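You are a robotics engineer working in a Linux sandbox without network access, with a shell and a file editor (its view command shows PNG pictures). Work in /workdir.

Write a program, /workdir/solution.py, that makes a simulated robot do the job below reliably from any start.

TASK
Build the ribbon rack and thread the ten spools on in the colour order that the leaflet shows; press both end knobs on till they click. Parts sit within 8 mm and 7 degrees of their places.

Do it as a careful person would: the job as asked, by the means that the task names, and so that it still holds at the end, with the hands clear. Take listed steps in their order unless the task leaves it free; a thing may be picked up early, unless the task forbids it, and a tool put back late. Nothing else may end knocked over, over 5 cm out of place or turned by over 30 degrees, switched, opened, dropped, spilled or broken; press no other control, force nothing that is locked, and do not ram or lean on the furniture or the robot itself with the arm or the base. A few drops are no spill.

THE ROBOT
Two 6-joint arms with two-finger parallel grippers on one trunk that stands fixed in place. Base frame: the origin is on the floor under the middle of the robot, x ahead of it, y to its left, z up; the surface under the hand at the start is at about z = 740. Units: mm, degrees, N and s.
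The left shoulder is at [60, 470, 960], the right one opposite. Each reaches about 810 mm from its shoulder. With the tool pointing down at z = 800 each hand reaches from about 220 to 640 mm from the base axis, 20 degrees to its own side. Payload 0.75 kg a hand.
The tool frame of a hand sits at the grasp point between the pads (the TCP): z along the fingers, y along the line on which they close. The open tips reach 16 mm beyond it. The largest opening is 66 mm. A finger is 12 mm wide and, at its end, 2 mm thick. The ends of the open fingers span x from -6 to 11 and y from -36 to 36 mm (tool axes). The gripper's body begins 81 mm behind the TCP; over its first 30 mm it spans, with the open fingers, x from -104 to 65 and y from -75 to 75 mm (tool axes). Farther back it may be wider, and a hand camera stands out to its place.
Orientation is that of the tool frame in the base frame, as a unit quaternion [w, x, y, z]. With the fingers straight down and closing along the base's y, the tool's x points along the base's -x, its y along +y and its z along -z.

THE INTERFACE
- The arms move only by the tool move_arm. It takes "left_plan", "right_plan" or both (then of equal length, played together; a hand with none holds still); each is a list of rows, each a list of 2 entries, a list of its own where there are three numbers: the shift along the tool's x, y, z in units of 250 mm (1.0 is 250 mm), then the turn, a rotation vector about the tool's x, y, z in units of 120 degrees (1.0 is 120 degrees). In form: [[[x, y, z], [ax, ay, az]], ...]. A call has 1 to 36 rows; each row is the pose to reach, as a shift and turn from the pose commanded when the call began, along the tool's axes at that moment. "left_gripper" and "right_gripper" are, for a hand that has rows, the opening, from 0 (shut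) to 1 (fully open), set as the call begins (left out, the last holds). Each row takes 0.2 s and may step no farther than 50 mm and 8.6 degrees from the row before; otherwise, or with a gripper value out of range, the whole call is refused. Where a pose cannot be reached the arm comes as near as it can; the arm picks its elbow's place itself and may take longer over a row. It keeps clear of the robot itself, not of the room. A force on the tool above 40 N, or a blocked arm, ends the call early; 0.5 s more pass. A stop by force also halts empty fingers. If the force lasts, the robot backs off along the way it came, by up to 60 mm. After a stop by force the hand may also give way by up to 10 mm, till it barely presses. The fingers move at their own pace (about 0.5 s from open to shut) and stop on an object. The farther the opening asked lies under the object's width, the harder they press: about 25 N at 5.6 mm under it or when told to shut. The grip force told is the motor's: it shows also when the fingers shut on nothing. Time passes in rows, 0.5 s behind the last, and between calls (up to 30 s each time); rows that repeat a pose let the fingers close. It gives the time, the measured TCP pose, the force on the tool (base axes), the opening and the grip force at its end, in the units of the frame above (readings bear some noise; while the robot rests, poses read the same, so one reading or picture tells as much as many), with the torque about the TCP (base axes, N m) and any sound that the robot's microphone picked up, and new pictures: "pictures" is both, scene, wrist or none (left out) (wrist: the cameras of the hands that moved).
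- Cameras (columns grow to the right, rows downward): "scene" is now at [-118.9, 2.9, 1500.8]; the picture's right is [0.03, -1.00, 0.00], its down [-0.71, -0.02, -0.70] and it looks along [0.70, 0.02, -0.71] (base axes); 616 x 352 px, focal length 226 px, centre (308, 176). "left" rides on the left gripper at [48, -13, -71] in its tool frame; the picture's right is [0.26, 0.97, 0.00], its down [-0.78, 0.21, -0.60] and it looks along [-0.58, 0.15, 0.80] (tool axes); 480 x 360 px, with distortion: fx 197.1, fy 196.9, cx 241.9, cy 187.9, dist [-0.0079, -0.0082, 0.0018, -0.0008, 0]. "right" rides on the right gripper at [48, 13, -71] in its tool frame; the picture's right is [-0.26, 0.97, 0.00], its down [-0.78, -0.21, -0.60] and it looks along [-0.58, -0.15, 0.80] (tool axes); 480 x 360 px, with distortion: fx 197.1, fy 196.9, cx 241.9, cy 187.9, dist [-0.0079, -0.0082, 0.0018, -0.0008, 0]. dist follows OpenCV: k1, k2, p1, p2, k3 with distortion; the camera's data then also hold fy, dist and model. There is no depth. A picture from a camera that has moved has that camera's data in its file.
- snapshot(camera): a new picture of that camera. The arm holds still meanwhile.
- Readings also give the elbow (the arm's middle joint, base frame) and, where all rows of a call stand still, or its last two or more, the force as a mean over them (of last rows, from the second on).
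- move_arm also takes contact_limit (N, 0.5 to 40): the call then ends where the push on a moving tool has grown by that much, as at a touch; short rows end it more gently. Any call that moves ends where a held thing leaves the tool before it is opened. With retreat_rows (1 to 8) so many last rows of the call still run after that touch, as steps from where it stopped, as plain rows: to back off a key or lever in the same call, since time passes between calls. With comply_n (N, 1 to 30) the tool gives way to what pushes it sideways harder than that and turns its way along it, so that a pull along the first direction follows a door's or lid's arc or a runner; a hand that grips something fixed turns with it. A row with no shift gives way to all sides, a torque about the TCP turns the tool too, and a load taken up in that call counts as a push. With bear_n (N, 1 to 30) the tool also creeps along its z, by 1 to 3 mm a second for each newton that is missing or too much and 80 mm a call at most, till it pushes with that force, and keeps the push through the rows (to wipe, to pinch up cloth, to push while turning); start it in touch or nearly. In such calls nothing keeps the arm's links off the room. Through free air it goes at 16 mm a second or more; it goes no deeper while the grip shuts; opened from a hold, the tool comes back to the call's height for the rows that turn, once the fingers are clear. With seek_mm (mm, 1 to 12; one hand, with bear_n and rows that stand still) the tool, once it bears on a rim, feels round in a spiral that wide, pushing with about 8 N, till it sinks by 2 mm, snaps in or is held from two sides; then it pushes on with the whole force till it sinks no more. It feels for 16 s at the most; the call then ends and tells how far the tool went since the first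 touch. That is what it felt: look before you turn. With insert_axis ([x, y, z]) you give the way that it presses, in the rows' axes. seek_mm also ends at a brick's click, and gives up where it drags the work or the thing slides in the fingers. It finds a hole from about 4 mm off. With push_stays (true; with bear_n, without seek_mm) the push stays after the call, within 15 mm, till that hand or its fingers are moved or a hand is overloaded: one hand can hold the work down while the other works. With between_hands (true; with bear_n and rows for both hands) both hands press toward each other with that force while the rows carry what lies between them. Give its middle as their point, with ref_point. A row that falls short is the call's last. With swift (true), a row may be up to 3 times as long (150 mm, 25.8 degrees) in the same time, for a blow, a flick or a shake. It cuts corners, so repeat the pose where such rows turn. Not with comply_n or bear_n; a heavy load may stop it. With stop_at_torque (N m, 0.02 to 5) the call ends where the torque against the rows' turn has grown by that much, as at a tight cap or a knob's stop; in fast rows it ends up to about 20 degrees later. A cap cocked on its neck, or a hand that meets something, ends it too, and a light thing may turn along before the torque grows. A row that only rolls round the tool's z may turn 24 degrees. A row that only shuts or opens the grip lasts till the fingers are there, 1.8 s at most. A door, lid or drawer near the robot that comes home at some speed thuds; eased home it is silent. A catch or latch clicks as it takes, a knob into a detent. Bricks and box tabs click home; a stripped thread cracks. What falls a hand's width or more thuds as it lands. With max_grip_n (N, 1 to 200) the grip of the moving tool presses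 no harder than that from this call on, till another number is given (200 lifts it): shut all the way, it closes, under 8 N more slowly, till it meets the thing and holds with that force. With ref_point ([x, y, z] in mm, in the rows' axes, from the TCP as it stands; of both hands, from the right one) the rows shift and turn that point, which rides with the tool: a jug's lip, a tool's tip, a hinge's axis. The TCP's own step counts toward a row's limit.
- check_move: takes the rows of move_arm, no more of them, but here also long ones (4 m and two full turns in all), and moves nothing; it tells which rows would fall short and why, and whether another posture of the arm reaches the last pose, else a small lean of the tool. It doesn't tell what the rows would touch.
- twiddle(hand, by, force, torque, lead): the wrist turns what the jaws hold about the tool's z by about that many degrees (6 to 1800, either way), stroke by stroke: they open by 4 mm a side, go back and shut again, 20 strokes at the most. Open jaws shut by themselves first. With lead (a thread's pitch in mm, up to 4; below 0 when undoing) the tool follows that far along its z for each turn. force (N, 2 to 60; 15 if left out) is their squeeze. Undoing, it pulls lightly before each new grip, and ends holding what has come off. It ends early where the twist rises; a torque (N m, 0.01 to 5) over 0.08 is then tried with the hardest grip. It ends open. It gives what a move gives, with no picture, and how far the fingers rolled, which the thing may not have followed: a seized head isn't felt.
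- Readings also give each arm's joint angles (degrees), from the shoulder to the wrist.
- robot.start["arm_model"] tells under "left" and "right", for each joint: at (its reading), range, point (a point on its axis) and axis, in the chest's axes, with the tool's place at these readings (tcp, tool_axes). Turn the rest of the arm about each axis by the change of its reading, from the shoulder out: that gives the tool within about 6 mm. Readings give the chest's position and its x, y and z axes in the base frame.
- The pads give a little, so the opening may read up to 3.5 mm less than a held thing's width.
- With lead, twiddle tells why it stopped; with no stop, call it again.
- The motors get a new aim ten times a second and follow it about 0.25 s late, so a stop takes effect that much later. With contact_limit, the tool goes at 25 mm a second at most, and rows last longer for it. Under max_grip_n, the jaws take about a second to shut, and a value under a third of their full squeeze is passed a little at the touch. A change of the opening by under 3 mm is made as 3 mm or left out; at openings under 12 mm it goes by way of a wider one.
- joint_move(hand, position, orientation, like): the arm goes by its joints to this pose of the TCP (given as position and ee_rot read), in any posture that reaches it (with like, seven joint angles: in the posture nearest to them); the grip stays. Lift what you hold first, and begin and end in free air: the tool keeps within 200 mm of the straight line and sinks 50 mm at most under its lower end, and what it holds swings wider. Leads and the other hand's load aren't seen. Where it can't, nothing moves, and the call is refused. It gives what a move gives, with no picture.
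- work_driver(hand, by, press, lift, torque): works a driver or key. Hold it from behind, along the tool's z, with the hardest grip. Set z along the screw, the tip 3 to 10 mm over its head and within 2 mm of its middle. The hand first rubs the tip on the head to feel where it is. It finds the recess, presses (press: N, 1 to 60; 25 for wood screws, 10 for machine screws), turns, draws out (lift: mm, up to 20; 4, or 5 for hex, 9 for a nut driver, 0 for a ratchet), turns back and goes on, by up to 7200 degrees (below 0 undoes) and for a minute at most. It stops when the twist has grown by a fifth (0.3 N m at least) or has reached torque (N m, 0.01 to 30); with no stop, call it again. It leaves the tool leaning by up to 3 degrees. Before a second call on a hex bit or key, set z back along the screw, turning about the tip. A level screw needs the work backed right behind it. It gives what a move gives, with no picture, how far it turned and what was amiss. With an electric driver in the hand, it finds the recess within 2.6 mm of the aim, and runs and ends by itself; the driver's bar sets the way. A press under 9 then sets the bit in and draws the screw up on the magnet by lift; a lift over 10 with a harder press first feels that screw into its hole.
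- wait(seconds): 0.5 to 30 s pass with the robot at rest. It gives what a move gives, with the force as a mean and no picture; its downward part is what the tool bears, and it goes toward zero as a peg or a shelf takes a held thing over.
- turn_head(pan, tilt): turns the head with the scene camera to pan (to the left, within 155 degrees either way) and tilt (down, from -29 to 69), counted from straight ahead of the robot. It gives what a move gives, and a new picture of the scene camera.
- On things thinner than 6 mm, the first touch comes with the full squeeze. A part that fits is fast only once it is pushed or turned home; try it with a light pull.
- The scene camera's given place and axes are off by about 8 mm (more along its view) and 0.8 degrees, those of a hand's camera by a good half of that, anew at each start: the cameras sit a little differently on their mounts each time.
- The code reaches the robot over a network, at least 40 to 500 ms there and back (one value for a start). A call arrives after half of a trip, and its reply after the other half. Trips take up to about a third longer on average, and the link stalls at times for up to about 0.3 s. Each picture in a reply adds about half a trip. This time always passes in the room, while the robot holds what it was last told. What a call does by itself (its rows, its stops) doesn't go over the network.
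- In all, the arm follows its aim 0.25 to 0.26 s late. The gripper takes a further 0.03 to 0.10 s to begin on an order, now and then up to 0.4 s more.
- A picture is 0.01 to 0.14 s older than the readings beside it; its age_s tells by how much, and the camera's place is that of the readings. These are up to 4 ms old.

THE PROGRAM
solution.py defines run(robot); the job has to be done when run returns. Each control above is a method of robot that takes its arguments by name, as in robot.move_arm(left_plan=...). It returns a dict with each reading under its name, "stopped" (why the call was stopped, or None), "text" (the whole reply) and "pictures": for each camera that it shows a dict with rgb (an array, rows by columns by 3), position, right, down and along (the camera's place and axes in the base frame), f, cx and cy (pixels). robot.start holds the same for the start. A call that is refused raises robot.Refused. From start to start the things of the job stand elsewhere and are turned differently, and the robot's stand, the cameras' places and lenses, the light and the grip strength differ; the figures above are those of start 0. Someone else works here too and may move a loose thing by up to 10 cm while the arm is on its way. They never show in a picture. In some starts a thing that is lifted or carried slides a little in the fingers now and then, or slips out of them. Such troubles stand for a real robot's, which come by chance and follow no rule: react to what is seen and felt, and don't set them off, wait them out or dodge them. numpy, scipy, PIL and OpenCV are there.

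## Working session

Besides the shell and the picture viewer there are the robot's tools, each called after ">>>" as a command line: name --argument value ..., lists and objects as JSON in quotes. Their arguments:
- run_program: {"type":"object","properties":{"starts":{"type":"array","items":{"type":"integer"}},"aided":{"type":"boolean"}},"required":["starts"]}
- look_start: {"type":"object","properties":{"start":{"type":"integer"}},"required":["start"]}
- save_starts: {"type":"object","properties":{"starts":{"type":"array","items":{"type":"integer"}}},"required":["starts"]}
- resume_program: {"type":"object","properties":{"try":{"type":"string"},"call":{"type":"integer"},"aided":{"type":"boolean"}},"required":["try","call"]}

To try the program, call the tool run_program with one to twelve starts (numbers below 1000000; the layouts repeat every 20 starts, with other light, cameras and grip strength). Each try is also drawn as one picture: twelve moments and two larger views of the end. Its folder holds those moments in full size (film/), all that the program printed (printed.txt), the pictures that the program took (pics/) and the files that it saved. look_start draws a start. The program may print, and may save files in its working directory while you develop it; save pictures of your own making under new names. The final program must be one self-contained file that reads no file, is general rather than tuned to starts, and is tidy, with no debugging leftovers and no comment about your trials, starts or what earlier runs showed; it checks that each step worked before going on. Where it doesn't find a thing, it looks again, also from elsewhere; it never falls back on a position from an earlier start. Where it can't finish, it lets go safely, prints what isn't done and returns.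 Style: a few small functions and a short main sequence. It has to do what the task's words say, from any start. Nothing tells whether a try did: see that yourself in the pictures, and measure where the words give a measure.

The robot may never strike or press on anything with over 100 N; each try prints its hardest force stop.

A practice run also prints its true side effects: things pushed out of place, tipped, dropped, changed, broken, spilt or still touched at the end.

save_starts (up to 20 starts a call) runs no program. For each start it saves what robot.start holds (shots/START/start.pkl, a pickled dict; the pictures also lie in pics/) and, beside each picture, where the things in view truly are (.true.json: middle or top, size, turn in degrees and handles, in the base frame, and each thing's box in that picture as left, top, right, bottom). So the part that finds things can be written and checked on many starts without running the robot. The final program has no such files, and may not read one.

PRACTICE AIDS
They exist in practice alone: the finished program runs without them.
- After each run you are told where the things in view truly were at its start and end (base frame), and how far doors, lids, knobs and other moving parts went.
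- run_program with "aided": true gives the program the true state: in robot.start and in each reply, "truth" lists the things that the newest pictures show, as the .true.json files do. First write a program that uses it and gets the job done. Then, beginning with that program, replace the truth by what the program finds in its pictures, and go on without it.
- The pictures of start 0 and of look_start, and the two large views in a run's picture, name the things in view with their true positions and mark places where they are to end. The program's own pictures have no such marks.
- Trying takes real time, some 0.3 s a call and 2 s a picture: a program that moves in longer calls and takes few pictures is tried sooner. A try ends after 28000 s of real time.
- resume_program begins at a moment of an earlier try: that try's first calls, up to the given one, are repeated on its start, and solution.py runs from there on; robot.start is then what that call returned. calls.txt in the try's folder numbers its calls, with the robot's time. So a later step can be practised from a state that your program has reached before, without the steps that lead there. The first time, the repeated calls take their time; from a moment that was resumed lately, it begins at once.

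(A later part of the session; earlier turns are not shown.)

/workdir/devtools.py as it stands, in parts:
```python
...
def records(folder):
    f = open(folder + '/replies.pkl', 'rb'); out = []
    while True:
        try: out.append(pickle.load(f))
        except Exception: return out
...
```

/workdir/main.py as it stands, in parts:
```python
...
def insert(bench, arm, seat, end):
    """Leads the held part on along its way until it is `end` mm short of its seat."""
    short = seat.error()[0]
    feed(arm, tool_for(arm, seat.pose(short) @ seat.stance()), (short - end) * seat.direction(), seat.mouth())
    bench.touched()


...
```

View /workdir/view/a.png

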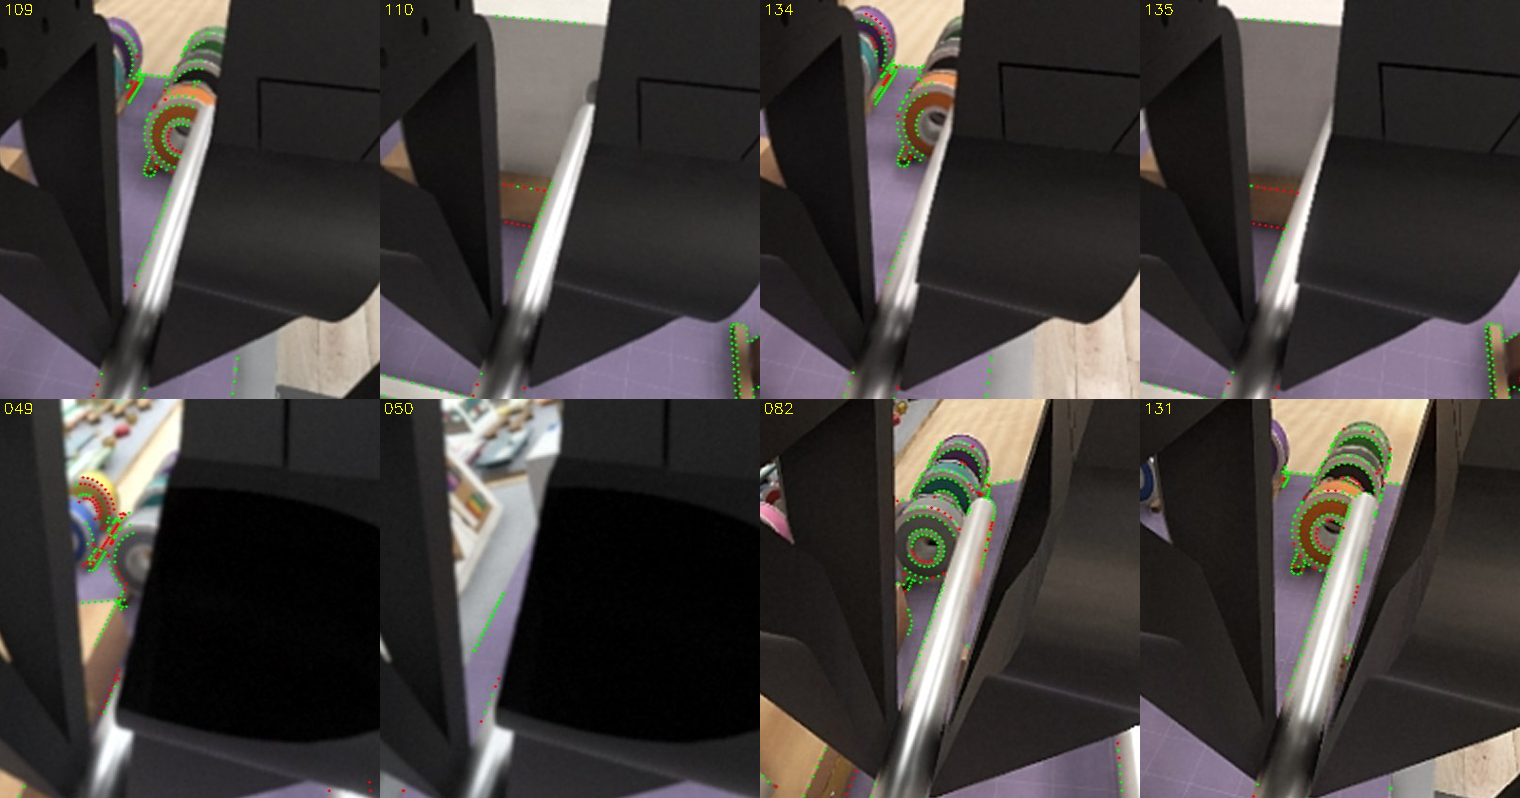

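```bash
cd /workdir && for r in runs/037* runs/047*; do echo -n "$r: "; grep '^#####\|\] feel' $r/log.txt | awk '/^#####/{s=$2} /\] feel/{split($1,a,/[-\[\]]/); printf "%s:%d%s ", s, a[3]-a[2], ($3=="None"?"X":"")}'; echo; done; grep -h 'left_joint' runs/047_start2005/printed.txt | head -1; python - <<'EOF'
import sys; sys.path.insert(0,'/workdir')
from devtools import *
R=records('/workdir/runs/047_start2005'); print([k for k in R[1][2]]); print(R[1][0], R[1][1]); print(R[1][2]['left_joint angles'])
EOF
```

```text
runs/037_start1005: 
runs/037_start1009: fit_knob:6 
runs/037_start1015: fit_knob:2 
runs/037_start1017: fit_tie:6 fit_tie:6 fit_knob:5 
runs/047_start2005: fit_upright:12 fit_rod:14X fit_rod:14X fit_rod:14X fit_rod:14X fit_rod:12 fit_rod:1 fit_knob:2 
runs/047_start2006: fit_upright:8 fit_upright:14X fit_rod:2 fit_knob:3 fit_knob:1 fit_knob:1 fit_knob:2 fit_knob:2 fit_knob:2 fit_knob:1 fit_knob:4 fit_knob:4 
runs/047_start2009: fit_upright:14X fit_upright:1 fit_rod:3 fit_rod:14X fit_rod:2 fit_knob:3 
runs/047_start2014: fit_rod:14X fit_rod:3 fit_knob:7 fit_knob:7 fit_knob:7 
['stopped', 'text', 'time', 'left_position', 'left_ee_rot', 'left_contact_force', 'left_wrist_torque', 'left_opening', 'left_finger_force', 'left_joint angles', 'left_elbow', 'right_position', 'right_ee_rot', 'right_contact_force', 'right_wrist_torque', 'right_opening', 'right_finger_force', 'right_joint angles', 'right_elbow', 'chest position', 'chest axes', 'head pan, tilt', 'pictures']
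joint_move {'hand': 'left', 'position': [422.0999999999999, 402.8, 1000.8], 'orientation': [-0.008999577029819293, 0.0019999060066264772, 0.9999530033132406, 0.0029998590099397458]}
[10.6, 3.7, 0.0, 97.3, -0.2, 80.5, 10.4]
```

```bash
cd /workdir && diff src_036/c_vision.py src/c_vision.py | cut -c1-170; diff src_036/d_arm.py src/d_arm.py | cut -c1-170 | head -60; grep -n 'SLIP\|loosen' src_036/*.py | cut -c1-170
```

```text
26c26
<     """One picture with its lens. `camera` is a frame, which carries the camera's colour cast."""
---
>     """One picture with its lens and its colour cast."""
35,38c35,38
<         self.pose, self.cast = camera.pose, getattr(camera, "cast", None)
<         if self.cast is None:
<             tints = self.coarse()[1].reshape(-1, 3)
<             self.cast = np.median(tints[tints[:, 2] > np.median(tints[:, 2]) - .3], axis=0) - (.02, -.02, .25)
---
>         self.pose, self.casts = camera.pose, camera.casts
>         tints = self.coarse()[1].reshape(-1, 3)
>         bright = tints[tints[:, 2] > np.median(tints[:, 2]) - .3]
>         self.cast = np.median(self.casts, axis=0) if self.casts else np.median(bright, axis=0) - (.02, -.02, .25)
67c67
<         """Takes the colour cast from the mat, where enough of it shows."""
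---
>         """Takes the cast from the mat, where enough of it shows. Its hue is the same in all of a camera's pictures."""
72c72,73
<             self.cast = np.median(mat, axis=0) - PAINT_MEAN[PAINT["mat"]]
---
>             self.casts = self.camera.casts + [np.median(mat, axis=0) - PAINT_MEAN[PAINT["mat"]]]
>             self.cast = np.r_[np.median(self.casts, axis=0)[:2], self.casts[-1][2]]
214c215,217
<         self.state, self.cov, self.agreement = np.zeros(len(belief.cov)), belief.cov.copy(), {}
---
>         self.state = self.result = np.zeros(len(belief.cov))
>         self.cov, self.searched = belief.cov.copy(), False
>         self.agreement, self.colour, self.present, self.absent = {}, {}, set(), set()
279a283
>         self.picture.balance(self.belief.bodies())
304d307
<         self.present, self.absent, self.colour = set(), set(), {}
9c9
< LOWEST, HIGHEST = np.array([(-100, -50, 22, -168, 12, -168), (100, 68.5, 150, 168, 115, 168)])
---
> LOWEST, HIGHEST = np.array([(-100, -50, 22, -168, 12, -168), (100, 69.5, 150, 168, 115, 168)])
91,93c91,94
<         self.camera = belief.add(Frame(side + " camera", self.tool, mount), spread(2, .45))
<         self.camera.cast = self.held = self.dropped = self.other = None
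<         self.learned, self.direction, self.snaps = np.zeros((3, 6)), np.zeros(6, int), 0
---
>         self.camera = belief.add(Camera(side + " camera", self.tool, mount), spread(2, .45))
>         self.other = self.held = self.dropped = self.width = None
>         self.learned, self.direction, self.moved = np.zeros((3, 6)), np.zeros(6, int), np.zeros(6, bool)
>         self.clicked = False
122c123
<             arm.snaps += any(sound in str(reply.get("heard")) for sound in ("snap", "click"))
---
>             arm.clicked |= any(sound in str(reply.get("heard")) for sound in ("snap", "click"))
206c207
<         """Commands that raise the tool's push at a world point to a force, in a given posture.
---
>         """The command for a force that the tool exerts at a world point, in a given posture.
210d210
<         goal = angles + lean + friction(angles, moving * np.tanh(lean / .3)) + self.learned[1:].mean(0)
212c212
<         return np.linspace(self.command, goal, 5)[[1, 2, 3, 4, 4, 4]]
---
>         return angles + lean + friction(angles, moving * np.tanh(lean / .3)) + self.learned[1:].mean(0)
215c215,216
<         return self.send(self.leaning(force, point, self.angles, moving=True))
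---
>         goal = self.leaning(force, point, self.angles, moving=True)
>         return self.send(np.linspace(self.command, goal, 5)[[1, 2, 3, 4, 4, 4]])
219c220
<         return self.send(self.leaning(0 * X, 0 * X, self.angles)[:4])
---
>         return self.send(np.linspace(self.command, self.leaning(0 * X, 0 * X, self.angles), 5)[1:])
src_036/b_belief.py:73:    def loosen(self, frame, doubt, keep=1., axes=None):
src_036/b_belief.py:90:        self.loosen(frame, doubt, keep=0)
src_036/d_arm.py:109:        self.belief.loosen(self.tool, self.PLAY * np.sqrt(1 - keep ** 2), keep)
src_036/f_bench.py:6:SLIP = spread((4, .15, 4), (.3, 4, .3))  # the same about a thing that slid between the fingers
src_036/f_bench.py:42:        self.belief.loosen(self.base, FLAT, keep=0)
src_036/f_bench.py:54:        held = [(arm.held, SLIP, arm.tool.pose, .72) for arm in self.arms
src_036/f_bench.py:69:                self.belief.loosen(part, doubt, axes=axes)
src_036/f_bench.py:92:            self.belief.loosen(arm.held, SLIP / 12, axes=arm.tool.pose)
src_036/f_bench.py:196:        self.belief.loosen(self.base, FLAT, axes=self.base.pose @ pose(-60 * Y))
src_036/f_bench.py:197:        self.belief.loosen(self.kit, FLAT / 4)
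src_036/f_bench.py:199:            self.belief.loosen(self.upright, spread(0, (.3, 0, 0)))
src_036/g_handling.py:72:        bench.belief.loosen(part, spread(3, 5))
src_036/g_handling.py:75:    bench.belief.loosen(part, spread((.7, 1, .7), (.8, .7, .8)), axes=arm.tool.pose)
src_036/g_handling.py:88:    bench.belief.loosen(arm.held, SLIP, axes=arm.tool.pose)
src_036/g_handling.py:145:    bench.belief.loosen(part, SLIP / 3, axes=taker.tool.pose)
src_036/g_handling.py:196:    bench.belief.loosen(part, spread(3, 4))
src_036/h_fitting.py:85:            bench.belief.loosen(seat.part, SLIP / 4, axes=arm.tool.pose)
src_036/h_fitting.py:127:    bench.belief.loosen(seat.part, SLIP, axes=arm.tool.pose)
src_036/h_fitting.py:250:    bench.belief.loosen(rod, spread((.1, doubt, .2), (tilt, 0, tilt)), axes=pivot)
src_036/h_fitting.py:263:    bench.belief.loosen(rod, spread((0, 3, 0), 0))
src_036/h_fitting.py:348:        bench.belief.loosen(bench.tie, spread((0, 1.5, 0), (1, 0, 1.5)))
src_036/h_fitting.py:368:        bench.belief.loosen(knob, spread(1, 2))
src_036/h_fitting.py:369:        bench.belief.loosen(bench.tie, spread((0, 2, 0), (1, 0, 2)))
```

```bash
cd /workdir && for r in 047_start2005 047_start2006 047_start2009 047_start2014; do echo "== $r"; awk '/^##### fit_upright/{p=1} /^##### fit_rod/{p=0} p' runs/$r/log.txt | grep -v '^   \[' | cut -c1-135 | sed -n '3,200p' | grep -v 'to -[6-9].*BLOCKED' | head -42; done
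```

```text
== 047_start2005
  choose 0.1s left tool z [ 0.    0.06 -1.  ] x [-1. -0. -0.] at [ 0. -0. 74.]
[19] left camera 0.3s kit:148/0.91/0.78 upright:92/0.75/0.89
  [19-19] confirm ('upright', True, array([  5.17,  98.27,  -0.98,   0.1 ,  -5.22, 179.91]))
[20] left camera 0.3s kit:110/0.82/0.78 upright:82/0.88/0.89
  [19-23] shut_on ('left', 'upright', 42.3, array([-0.  ,  0.06, -1.  ]))
[24] left camera 0.3s kit:10/1.00/-1.00? upright:69/0.72/0.85
    held [-1.8 -0.4 72. ] [  0.11 -57.3   -1.38] base [ 0.1 -0.   0. ] upr [  -0.4 -178.6]
[25] left camera 0.3s kit:75/0.84/0.89 upright:69/0.86/0.94
    held [-1.8 -0.9 72. ] [  0.11 -57.3   -1.72] base [ 0. -0.  0.] upr [  -0.9 -178.3]
  advance to 13: at 10.3 [-1.2  2.9] tilt [ 0.3  0.5 -0.2] F [ 0.5 -1.8 -0.2] 
[26] left camera 0.3s kit:66/0.85/0.87 upright:69/0.77/0.94
    held [-1.9 -1.1 71.9] [  0.11 -57.3   -1.78] base [0. 0. 0.] upr [  -1.1 -178.2]
  advance to 8: at 4.7 [-1.8  3. ] tilt [0.3 0.7 0.3] F [-3.3  3.1 -0.3] 
[27] left camera 0.3s kit:62/0.82/0.88 upright:69/0.80/0.94
    held [-1.7 -1.4 72. ] [  0.11 -57.24  -2.01] base [0. 0. 0.] upr [  -1.4 -178. ]
  advance to 2: at 1.5 [0.1 0.7] tilt [-0.1  0.   0.2] F [ 3.3 -1.5 -0.6] 
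  advance to -1: at -0.3 [ 0.9 -0.3] tilt [-0.3 -0.2  0.1] F [1.6 0.6 0.3] 
  advance to -4: at -0.4 [ 1.  -0.3] tilt [-0.3 -0.2  0.1] F [2.9 0.7 5.2] 
== feel
  advance to -6: at -2.8 [1.3 0.8] tilt [-0.3 -0.3  0.3] F [-2.9  0.1  3.6] 
  advance to -6: at -6.1 [1.3 1. ] tilt [-0.2  0.1 -0.1] F [-10.3   4.7  -1.2] 
  [31-43] feel [2.35 0.96 0.  ]
  advance to -9: at -9.2 [1.7 0.8] tilt [ 0.1  0.2 -0.2] F [-11.3   4.6  -2.3] 
  advance to -12: at -12.1 [2.2 0.5] tilt [ 0.1 -0.1 -0.4] F [ 0.5 -0.8  0. ] 
[46] left camera 0.9s kit:51/0.88/0.89 upright:67/0.91/0.95
    held [ 0.3 -1.2 72.2] [ -0.23 -57.3   -1.49] base [-0.1  0.1  0. ] upr [  -1.2 -178.5]
  [46-47] feed 8: left -0.2
[51] left camera 0.2s kit:206/0.93/0.92 upright:94/0.98/0.94
  [51-51] confirm ('upright', True, array([-0.24, -0.05,  6.36,  0.33,  0.16, -0.1 ]))
## checkpoint step051 call 51
== 047_start2006
  choose 0.1s left tool z [-0.  0. -1.] x [-1. -0.  0.] at [-0.  0. 74.]
[19] left camera 0.2s kit:196/0.89/0.76 upright:81/0.96/0.83
  [19-19] confirm ('upright', True, array([ 5.1 , 92.88,  0.  ,  0.09,  0.07, -0.02]))
[20] left camera 0.3s kit:169/0.93/0.75 upright:73/0.99/0.90
  [19-24] shut_on ('left', 'upright', 41.9, array([-0.,  0., -1.]))
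[25] left camera 0.8s kit:58/1.00/0.57 upright:60/0.83/0.89
    held [-4.7  0.9 74.3] [ 0.23 57.3  -0.69] base [-0.1 -0.1  0. ] upr [0.9 0.4]
[26] left camera 0.3s kit:108/0.92/0.89 upright:61/0.82/0.92
    held [-4.7  1.  74.4] [ 0.23 57.3  -0.69] base [-0.1 -0.1  0. ] upr [1.  0.3]
  advance to 13: at 10.8 [-1.8  0.6] tilt [0.  0.2 0.2] F [-0.5 -0.5 -0.1] 
[27] left camera 0.3s kit:106/0.90/0.89 upright:61/0.89/0.92
    held [-5.   0.7 74.3] [ 0.23 57.3  -0.57] base [-0.1 -0.1  0. ] upr [0.7 0.3]
  advance to 8: at 5.2 [-0.7  2.4] tilt [ 0.5  0.1 -0. ] F [-8.   4.3 -1.4] 
[28] left camera 0.4s kit:103/0.90/0.89 upright:61/0.79/0.92
    held [-5.   0.8 74.4] [ 0.17 57.3  -0.57] base [-0.1 -0.1  0. ] upr [0.8 0.3]
  advance to 5: at 5.2 [0.4 0.6] tilt [ 0.2 -0.1  0.1] F [-9.8  5.6 -2.6] 
  advance to 2: at 2.0 [-1.1 -1. ] tilt [-0.2  0.1  0.3] F [ 1.5 -0.8  0. ] 
  advance to -1: at 0.0 [-1.  -0.5] tilt [-0.1  0.3  0.2] F [-11.    4.7  -0.1] 
  advance to -4: at -0.6 [ 1.1 -0.4] tilt [-0.1 -0.3  0.4] F [ 6.7 -3.5  6.7] 
== feel
  advance to -7: at -2.8 [3.1 0.3] tilt [-0.3 -0.3  0.2] F [-5.1  2.9  3.3] 
  advance to -7: at -2.9 [3.2 0.3] tilt [-0.3 -0.3  0.2] F [0.1 2.  4.9] 
  advance to -7: at -3.0 [3.8 0.4] tilt [-0.2 -0.9  0.2] F [ 4.6 -3.2  4.7] 
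  advance to -7: at -4.0 [3.6 0.5] tilt [-0.  -0.3  0.2] F [-3.9  1.4  1.7] 
  advance to -7: at -5.8 [3.9 0.7] tilt [ 0.1 -0.5  0.1] F [-4.3  2.7  0.2] 
  [33-41] feel [ 1.17 -1.46 -0.  ]
  advance to -9: at -5.9 [3.1 0.5] tilt [ 0.1 -0.3  0.1] F [-1.2  2.7  2.7] 
  advance to -12: at -7.5 [4.4 0.4] tilt [ 0.1 -0.5  0.1] F [-3.6  3.6  4.6] BLOCKED
== feel
  advance to -13: at -8.6 [6.  0.3] tilt [-0.2 -1.1  0.1] F [0.9 1.  3.9] BLOCKED
  advance to -13: at -9.2 [6.4 0.3] tilt [-0.2 -1.2  0.1] F [ 9.3 -3.2  5.4] BLOCKED
  advance to -13: at -9.5 [4.5 0.4] tilt [-0.1 -0.8  0.2] F [-4.7  3.3  3.5] 
  advance to -13: at -9.6 [4.5 0.4] tilt [-0.1 -0.8  0.2] F [ 5.4 -1.3  5.6] 
  advance to -13: at -9.6 [4.3 0.5] tilt [-0.1 -0.6  0.2] F [-0.3  1.6  4.3] 
  advance to -13: at -9.6 [4.3 0.4] tilt [-0.1 -0.6  0.1] F [ 4.6 -2.3  6. ] 
  advance to -13: at -9.6 [4.3 0.4] tilt [-0.1 -0.6  0.1] F [-4.9  2.5  4.5] 
  advance to -13: at -9.8 [3.9 0.1] tilt [-0.  -0.2 -0. ] F [-10.5   6.6   0.5] 
  advance to -13: at -9.3 [3.7 0.1] tilt [-0.1 -0.4 -0. ] F [13.5 -4.  -2.6] BLOCKED
  advance to -13: at -9.2 [3.6 0.4] tilt [-0.3 -0.9  0.1] F [ 8.5 -1.7  3.1] BLOCKED
  advance to -13: at -9.4 [2.  0.5] tilt [-0.3 -0.4  0.4] F [-7.   3.4  2.7] BLOCKED
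  advance to -13: at -9.6 [1.7 0.3] tilt [-0.2 -0.1  0.4] F [-10.9   3.5   4. ] 
  advance to -13: at -9.8 [3.8 0.2] tilt [-0.  -0.2  0.3] F [-11.9   6.6   3.1] 
== 047_start2009
  choose 0.1s left tool z [ 0.17 -0.   -0.98] x [-0.98 -0.   -0.17] at [-0.35  0.   73.97]
[20] left camera 0.3s kit:175/0.94/0.77 upright:125/1.00/0.83
  [20-20] confirm ('upright', True, array([ 4.81, 92.54, -0.21, -0.22,  0.12, -0.03]))
[21] left camera 0.3s kit:99/0.80/0.76 upright:92/1.00/0.92
  [20-26] shut_on ('left', 'upright', 41.9, array([ 0.18,  0.  , -0.98]))
[27] left camera 0.2s kit:40/1.00/0.66 upright:65/0.83/0.82
    held [12.1 -0.7 72.4] [ 0.23 57.3   0.23] base [-0.1 -0.2 -0. ] upr [-0.7 -0.3]
[28] left camera 0.6s kit:95/0.86/0.86 upright:64/0.80/0.93
    held [11.9 -0.6 71.9] [ 0.23 57.3   0.23] base [-0.  -0.1 -0. ] upr [-0.6 -0.3]
  advance to 13: at 9.8 [-1.8  2. ] tilt [0.3 0.4 0.2] F [ 0.9 -0.7  0.7] 
[29] left camera 0.9s kit:82/0.48/0.85 upright:65/0.91/0.93
    held [11.8 -0.4 71.9] [ 0.17 57.3   0.11] base [ 6.7 -4.6 -0.4] upr [-0.4 -0.2]
  advance to 8: at 4.0 [-1.9  3.6] tilt [0.5 0.2 0. ] F [-17.6  12.3  -2.7] 
[30] left camera 0.3s kit:83/0.48/0.85 upright:64/0.84/0.93
    held [11.9 -0.2 71.9] [ 0.17 57.3   0.06] base [ 6.9 -4.5 -0.5] upr [-0.2 -0.2]
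  advance to 2: at 3.1 [1.5 0.6] tilt [ 0.1 -0.1 -0.3] F [-15.9  11.4   1.4] 
  advance to -1: at 2.7 [ 2.2 -0.4] tilt [-0.3 -0.6 -0.3] F [ 17.8 -10.7  -1.6] 
  advance to -4: at 2.6 [ 1.8 -0.1] tilt [-0.2 -0.4 -0.2] F [ 9.9 -4.2 10.9] BLOCKED
== feel
  advance to -3: at 2.6 [ 1.6 -0.1] tilt [-0.2 -0.4 -0.2] F [10.1 -5.6 10.7] BLOCKED
  advance to -3: at 2.7 [ 1.7 -0.3] tilt [-0.1 -0.4 -0. ] F [1.4 0.9 9.2] BLOCKED
  advance to -3: at 2.7 [ 1.7 -0.3] tilt [-0.1 -0.4 -0. ] F [ 4.  -1.3 10.6] BLOCKED
  advance to -3: at 2.7 [ 1.8 -0.3] tilt [-0.1 -0.4 -0. ] F [-4.2  5.1  8.6] BLOCKED
  advance to -3: at 2.7 [ 2.1 -0.4] tilt [-0.2 -0.6 -0.2] F [-9.   7.5  7. ] BLOCKED
  advance to -3: at 2.6 [ 1.8 -0.5] tilt [-0.2 -0.4 -0.2] F [-2.8  1.5  8.6] BLOCKED
  advance to -3: at 2.6 [ 2.3 -1.1] tilt [-0.2 -0.3  0.2] F [ 2.7 -2.4  8.5] BLOCKED
  advance to -3: at 2.6 [ 2.7 -1.2] tilt [-0.1 -0.3  0.3] F [-16.3  10.2   5.8] BLOCKED
  advance to -3: at 2.6 [ 2.6 -1.3] tilt [-0.3 -0.4  0.2] F [-13.4   9.2   4.8] BLOCKED
  advance to -3: at 2.4 [ 2.1 -1.1] tilt [-0.6 -1.   0.1] F [11.5 -6.2  8.1] BLOCKED
  advance to -3: at 2.3 [ 1.6 -0.8] tilt [-0.6 -0.7 -0.3] F [ 5.7 -4.2 10.6] BLOCKED
  advance to -3: at 2.2 [ 2.1 -1.2] tilt [-0.2 -0.3 -0.5] F [-14.3   7.5   6.1] BLOCKED
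  advance to -3: at 2.1 [ 4.3 -2.4] tilt [-0.3 -0.4 -0.1] F [-2.9  3.7  6. ] BLOCKED
  advance to -3: at 2.1 [ 4.3 -2.3] tilt [-0.4 -0.7  0.2] F [-7.2  6.9  5.5] BLOCKED
  [33-47] feel None
  advance to 25: at 21.6 [-4.4 -3.2] tilt [ 0.1  0.5 -0.4] F [ 1.5 -0.6 -8.4] 
[48] left camera 0.2s kit:111/0.52/0.87 upright:65/0.78/0.93
    held [12.2 -0.3 71.8] [ 0.17 57.3   0.06] base [ 4.8 -4.2 -0. ] upr [-0.3 -0.3]
== witness
[49] right camera 0.6s kit:200/0.85/0.81 upright:189/0.89/0.84
    held [11.9  1.1 71.7] [-0.   57.3  -0.86] base [ 0.2 -1.5  0.1] upr [ 1.1 -0.1]
  advance to 13: at 4.2 [-2.2  2.3] tilt [ 0.6  0.7 -0.2] F [ 5.9 -3.6 -1.1] 
[51] left camera 0.2s kit:79/0.89/0.82 upright:66/0.88/0.93
== 047_start2014
  choose 0.1s left tool z [ 0.34  0.   -0.94] x [-0.94  0.   -0.34] at [ 0.68 -0.   73.88]
[19] left camera 0.3s kit:195/0.76/0.75 upright:86/0.98/0.82
  [19-19] confirm ('upright', True, array([  5.05,  92.74,   0.02,  -0.03,  -0.13, 179.99]))
[20] left camera 0.2s kit:66/0.82/0.73 upright:74/0.89/0.90
  [19-23] shut_on ('left', 'upright', 41.8, array([ 0.34,  0.  , -0.94]))
[24] left camera 0.2s kit:8/1.00/-1.00? upright:56/0.89/0.76
    held [24.6 -0.6 68.4] [ -0.11 -57.3   -0.52] base [-0.1 -0.3 -0. ] upr [  -0.6 -176.8]
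[25] left camera 0.3s kit:6/1.00/-1.00? upright:55/0.91/0.89
    held [24.4 -0.5 68.5] [ -0.06 -57.3   -0.4 ] base [-0.1 -0.3 -0. ] upr [  -0.5 -176.9]
  advance to 13: at 4.7 [-3.8  3.9] tilt [ 0.7  0.8 -0.3] F [-3.   2.4 -0.8] 
[26] left camera 0.4s kit:0/0.00/-1.00? upright:54/0.72/0.88
    held [24.5 -0.3 68.5] [  0.   -57.3   -0.29] base [-0.1 -0.3 -0. ] upr [  -0.3 -177.1]
  advance to 8: at 4.0 [-1.6  1.2] tilt [ 0.3  0.5 -0.1] F [-14.4  11.6  -2.4] 
[27] left camera 0.3s kit:0/0.00/-1.00? upright:55/0.78/0.88
    held [24.4 -0.3 68.5] [  0.   -57.3   -0.34] base [-0.1 -0.3 -0. ] upr [  -0.3 -177. ]
  advance to 2: at -0.3 [-0.8  1. ] tilt [ 0.1  0.3 -0. ] F [ 16.9 -14.6  -4.7] 
  advance to -1: at -1.9 [-0.5 -0. ] tilt [-0.   0.2 -0. ] F [-1.2  2.4  0.2] 
  advance to -4: at -6.5 [-0.4 -0.2] tilt [0.2 0.3 0. ] F [-13.   11.3  -2. ] 
  advance to -9: at -10.1 [-0.3 -0.2] tilt [ 0.1  0.1 -0.1] F [ 17.8 -14.9  -4.3] 
  advance to -12: at -10.5 [-0.3 -0.1] tilt [ 0.1  0.1 -0.1] F [ 15.1 -12.5  -4.3] 
[33] left camera 0.4s kit:21/0.95/0.71 upright:55/0.78/0.88
    held [23.8 -0.3 68.8] [  0.11 -57.3   -0.4 ] base [-0.  -0.3 -0.1] upr [  -0.3 -177.1]
  [33-34] feed 10: left 0.7
[38] left camera 0.3s kit:185/0.86/0.88 upright:81/1.00/0.91
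  [38-38] confirm ('upright', True, array([-0.45, -0.04,  7.25,  0.14,  0.19, -0.04]))
## checkpoint step038 call 38
```

```bash
cd /workdir && cp -r src src_047 && ls && wc -l src/*.py && cat src/d_arm.py
```

```text
__pycache__
armdata.pkl
ba.pkl
base0.py
base1017.pkl
build.sh
ck371_1017.pkl
crop.py
dev.py
dev_knob.py
dev_rods.py
dev_sq.py
devtools.py
e1.py
e2.py
e3.py
e4.py
e5.py
e6.py
e7.py
ed.py
fingers.pkl
fsets.pkl
full.py
m1.txt
m2.txt
main.py
mock.py
mode.txt
p1.py
p2.py
p3.py
p4.py
pics
playback.py
plot.py
pnp0.py
poses0.pkl
replay.py
rods.py
rp.py
runs
shots
show.sh
solution.py
src
src_036
src_045
src_047
start0
t1.py
t10.py
t11.py
t12.py
t13.py
t14.py
t15.py
t16.py
t17.py
t18.py
t19.py
t2.py
t2.txt
t20.py
t21.py
t22.py
t23.py
t3.py
t30.py
t31.py
t32.py
t33.py
t34.py
t35.py
t36.py
t37.py
t38.py
t39.py
t4.py
t40.py
t41.py
t42.py
t43.py
t44.py
t45.py
t5.py
t50.py
t51.py
t52.py
t53.py
t6.py
t60.py
t61.py
t62.py
t63.py
t64.py
t65.py
t66.py
t7.py
t8.py
t9.py
tile.py
tints.py
view
vis0.py
  303 src/a_shapes.py
  113 src/b_belief.py
  315 src/c_vision.py
  241 src/d_arm.py
  114 src/e_parts.py
  271 src/f_bench.py
  221 src/g_handling.py
  372 src/h_fitting.py
  107 src/z_main.py
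 2057 total


# ---------------------------------------------------------------- the arms

UPPER_ARM, FOREARM, WRIST = np.array([59.55, 0, 299.95]), 300, 199.75
JOINT_AXES = np.array([Z, Y, Y, X, Y, X])
LINKS = [np.eye(4), np.eye(4), pose(UPPER_ARM, -90 * Y), np.eye(4), pose(FOREARM * X), np.eye(4)]
TOOL = pose(WRIST * X, 90 * Y)
LOWEST, HIGHEST = np.array([(-100, -50, 22, -168, 12, -168), (100, 69.5, 150, 168, 115, 168)])
LEVERS = np.array([9, 9, 6, 2.5, 3.5, 1.5])  # about how many mm a degree of each joint counts for
STIFFNESS = np.array([1.35, 4.5, 5, 1.1, 1.2, 1.2])  # N m a degree
FOREARM_SHAPES = [box("hand", (-50, 345), around(0, 45), around(0, 45), None)]
OPEN = 66


class Failure(Exception):
    """A step did not work out."""


def chain(angles):
    """The frames of the six joints and of the tool, seen from the shoulder."""
    frames, T = [], np.eye(4)
    for link, axis, turn in zip(LINKS, JOINT_AXES, np.moveaxis(angles, -1, 0)):
        T = T @ link @ turned(axis, turn)
        frames.append(T)
    return frames + [T @ TOOL]


def joint_angles(T):
    """The inverse of chain, elbow up and wrist bent forward. Too far a pose gets a straight elbow."""
    T = T @ inv(TOOL)
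    x, y, z = np.moveaxis(T[..., :3, 3], -1, 0)
    upper, offset = norm(UPPER_ARM), np.arctan2(*UPPER_ARM[::2])
    span = np.minimum(norm(T[..., :3, 3], axis=-1), upper + FOREARM - 1e-6)
    rise = np.arccos(np.clip((upper ** 2 + span ** 2 - FOREARM ** 2) / (2 * upper * span), -1, 1))
    bend = np.arccos(np.clip((span ** 2 - upper ** 2 - FOREARM ** 2) / (2 * upper * FOREARM), -1, 1))
    arm = np.degrees([np.arctan2(y, x), np.arctan2(np.hypot(x, y), z) - rise - offset, bend + offset])
    W = inv(turned(Z, arm[0]) @ turned(Y, arm[1] + arm[2] - 90)) @ T
    wrist = [np.arctan2(W[..., 1, 0], -W[..., 2, 0]), np.arccos(np.clip(W[..., 0, 0], -1, 1)),
             np.arctan2(W[..., 0, 1], W[..., 0, 2])]
    return np.moveaxis(np.concatenate([arm, np.degrees(wrist)]), 0, -1)


def strain(angles):
    """0 for an easy posture, growing toward the joints' limits and infinite beyond them."""
    room = np.minimum(angles - LOWEST, HIGHEST - angles)
    return np.where(room.min(-1) < 0, np.inf, (np.maximum(1 - room / (10, 10, 27, 30, 22, 24), 0) ** 2).sum(-1))


def between(A, B, count):
    """Poses on the straight way from A to B, without A."""
    return A @ stepped(np.linspace(0, 1, count + 1)[1:, None] * gap(B, A))


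def friction(angles, direction):
    """How far each joint's command is expected to lie ahead of the joint, while it moves one way."""
    load = norm(chain(angles)[4][..., :2, 3], axis=-1, keepdims=True) / 400 - 1
    return ((0, -.95, -.4, 0, 0, 0) + load * (0, -.75, -.4, 0, 0, 0)
            + direction * ((.3, .65, .4, .15, .15, .22) + load * (.1, .75, .3, 0, 0, 0)))


class Joints(Frame):
    """The tool where the joints place it. The filter corrects the joints' zeros."""

    def __init__(self, name, parent):
        super().__init__(name, parent)
        self.angles, self.zeros = np.zeros((2, 6))

    def twists(self):
        frames = self.parent.pose @ self.frames
        return np.transpose([twists(T)[:, 3:] @ axis for T, axis in zip(frames, JOINT_AXES)])

    def correct(self, step):
        self.zeros = self.zeros + step
        self.frames = np.array(chain(self.angles + self.zeros))
        self.local = self.frames[-1]


class Arm:
    """One arm: its frames in the belief, and moves that make up for the friction of its joints."""
    PLAY = spread(.7, .25)

    def __init__(self, robot, side, belief):
        self.robot, self.side, self.belief = robot, side, belief
        model, chest = robot.start["arm_model"][side], np.array(robot.start["chest position"])
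        self.origin = pose(chest + model["point"][1])
        self.shoulder = belief.add(Frame(side + " shoulder", None, self.origin), spread(4, .3))
        self.joints = belief.add(Joints(side + " joints", self.shoulder), (1, 1, 1, 2.5, 3, 4))
        self.tool = belief.add(Frame(side + " hand", self.joints), self.PLAY)
        mount = inv(self.read_pose(robot.start)) @ camera_pose(robot.start["pictures"][side])
        self.camera = belief.add(Camera(side + " camera", self.tool, mount), spread(2, .45))
        self.other = self.held = self.dropped = self.width = None
        self.learned, self.direction, self.moved = np.zeros((3, 6)), np.zeros(6, int), np.zeros(6, bool)
        self.clicked = False
        self.read(robot.start)
        self.command = self.aim = self.angles

    @property
    def angles(self):
        return self.joints.angles

    def read_pose(self, reply):
        turn = Rotation.from_quat(np.roll(reply[self.side + "_ee_rot"], -1)).as_rotvec(degrees=True)
        return pose(reply[self.side + "_position"], turn)

    def read(self, reply):
        angles = joint_angles(inv(self.origin) @ self.read_pose(reply))
        keep = np.exp(-norm((angles - self.angles) * LEVERS) / 300 - .005)
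        self.tool.correct((keep - 1) * gap(self.tool.local, np.eye(4)))
        self.belief.loosen(self.tool, self.PLAY * np.sqrt(1 - keep ** 2), keep)
        self.joints.angles = angles
        self.joints.correct(0)
        self.opening, self.force = reply[self.side + "_opening"], np.array(reply[self.side + "_contact_force"])
        self.tool.shapes, self.shot = hand_shapes(round(self.opening)), reply["pictures"].get(self.side)

    def call(self, control, **arguments):
        try:
            reply = getattr(self.robot, control)(**arguments)
        except self.robot.Refused as refusal:
            raise Failure(f"the robot refused a move: {refusal}") from None
        for arm in (self, self.other):
            arm.read(reply)
            arm.clicked |= any(sound in str(reply.get("heard")) for sound in ("snap", "click"))
        return reply

    def holds(self, width):
        return width - 5 < self.opening < width + 1.6

    def angles_for(self, T):
        """The joint readings at which the tool truly stands at T."""
        return joint_angles(inv(self.shoulder.pose) @ T @ inv(self.tool.local)) - self.joints.zeros

    def pose_at(self, angles):
        return self.shoulder.pose @ chain(angles + self.joints.zeros)[-1] @ self.tool.local

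    def forearm(self):
        return Frame("forearm", self.shoulder, self.joints.frames[3], FOREARM_SHAPES)

    def synchronise(self):
        """Commands the present posture outright, so that the commanded pose is known."""
        T = self.origin @ chain(self.angles)[-1]
        self.command = self.aim = self.angles
        self.call("joint_move", hand=self.side, position=T[:3, 3].tolist(),
                  orientation=np.roll(Rotation.from_matrix(T[:3, :3]).as_quat(), 1).tolist())

    def commands(self, path):
        """The path with each joint's friction added, by the way in which that joint is moving."""
        lag, last, commands = self.command - self.angles, self.angles, []
        self.moved = np.zeros(6, bool)
        for angles in path:
            moving = abs(angles - last) * LEVERS > .45
            self.direction = np.where(moving, np.sign(angles - last), self.direction).astype(int)
            self.moved |= moving
            ahead = friction(angles, self.direction) + self.learned[self.direction, range(6)]
            lag, last = np.where(self.moved, ahead, lag), np.where(moving, angles, last)
            commands.append(last + lag)
        return commands

    def rows(self, commands):
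        """Joint commands as rows of a plan, which count from the present command."""
        steps = [gap(T, chain(self.command)[-1]) for T in chain(np.array(commands))[-1]]
        return {self.side + "_plan": [[(step[:3] / 250).tolist(), (step[3:] / 120).tolist()] for step in steps]}

    def done(self, reply, command):
        """Whether a call went to its end. If not, the robot now holds the measured posture."""
        complete = not reply["stopped"] and "out of reach" not in reply["text"]
        self.command = command if complete else self.angles
        return complete

    def send(self, commands, opening=None, look=False):
        """Plays joint commands, with more rows between them where the steps are long."""
        rows = [self.command]
        for command in commands:
            step = gap(chain(command)[-1], chain(rows[-1])[-1])
            rows += list(np.linspace(rows[-1], command, int(max(norm(step[:3]) / 46, norm(step[3:]) / 8)) + 2)[1:])
        options = {} if opening is None else {self.side + "_gripper": float(np.clip(opening / OPEN, 0, 1))}
        for first in range(1, len(rows), 36):
            some = rows[first:first + 36]
            if look and first + 36 >= len(rows):
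                options["pictures"] = "wrist"
            reply = self.call("move_arm", **self.rows(some), **options)
            complete = self.done(reply, some[-1])
            if self.held and (self.opening < self.width / 2 or "left the tool" in str(reply["stopped"])):
                self.dropped, self.held = self.held, None
                raise Failure(f"the {self.dropped.name} slipped out of the fingers")
            if not complete:
                return False
        return True

    def follow(self, path, free=True, **options):
        """Goes along postures. In free air, it learns the friction from where it ends."""
        self.aim = path[-1]
        arrived = self.send(self.commands(path), **options)
        if arrived and free:
            surprise = np.clip(self.aim - self.angles, -.7, .7) * self.moved
            self.learned[self.direction, range(6)] += (.4, .4, .4, .25, .25, .25) * surprise
        return arrived

    def settle(self, tolerance=1., point=np.zeros(3)):
        """Corrects what the last move left over, until a point of the tool's frame is where it should be."""
        for _ in range(3):
            miss = gap(chain(self.angles)[-1] @ pose(point), chain(self.aim)[-1] @ pose(point))
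            if max(norm(miss[:3]), 1.2 * norm(miss[3:])) < tolerance or not self.follow([self.aim]):
                break

    def leaning(self, force, point, angles, moving=False):
        """The command for a force that the tool exerts at a world point, in a given posture.
        Unless the joints are to be moving, their friction helps them to hold still."""
        moves = self.joints.twists()
        lean = np.degrees(force @ (moves[:3] + np.cross(moves[3:].T, point).T)) / 1000 / STIFFNESS
        self.direction[:], self.aim = 0, angles
        return angles + lean + friction(angles, moving * np.tanh(lean / .3)) + self.learned[1:].mean(0)

    def press(self, force, point):
        goal = self.leaning(force, point, self.angles, moving=True)
        return self.send(np.linspace(self.command, goal, 5)[[1, 2, 3, 4, 4, 4]])

    def relax(self):
        """Takes all push off the joints."""
        return self.send(np.linspace(self.command, self.leaning(0 * X, 0 * X, self.angles), 5)[1:])

    def line(self, T, pace=25):
        """The postures of a straight move to T, at `pace` mm a row."""
        step = gap(T, self.tool.pose)
        return self.angles_for(between(self.tool.pose, T, int(max(norm(step[:3]), 4 * norm(step[3:])) / pace) + 1))

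    def glide(self, postures, pace=40):
        """The postures of a move by the joints through some postures, eased at both ends."""
        corners = np.array([self.angles, *postures])
        way = np.r_[0, np.cumsum(norm(np.diff(corners, axis=0) * np.maximum(LEVERS, 4.5), axis=1) + 1e-6)]
        share = np.linspace(0, 1, int(1.3 * way[-1] / pace) + 2)[1:]
        along = way[-1] * (share - .1 * np.sin(2 * np.pi * share))
        return np.transpose([np.interp(along, way, joint) for joint in corners.T])


def together(commands):
    """Plays joint commands of both arms in one call."""
    first, second = commands
    reply = first.call("move_arm", **first.rows(commands[first]), **second.rows(commands[second]))
    for arm in commands:
        arm.done(reply, commands[arm][-1])
```

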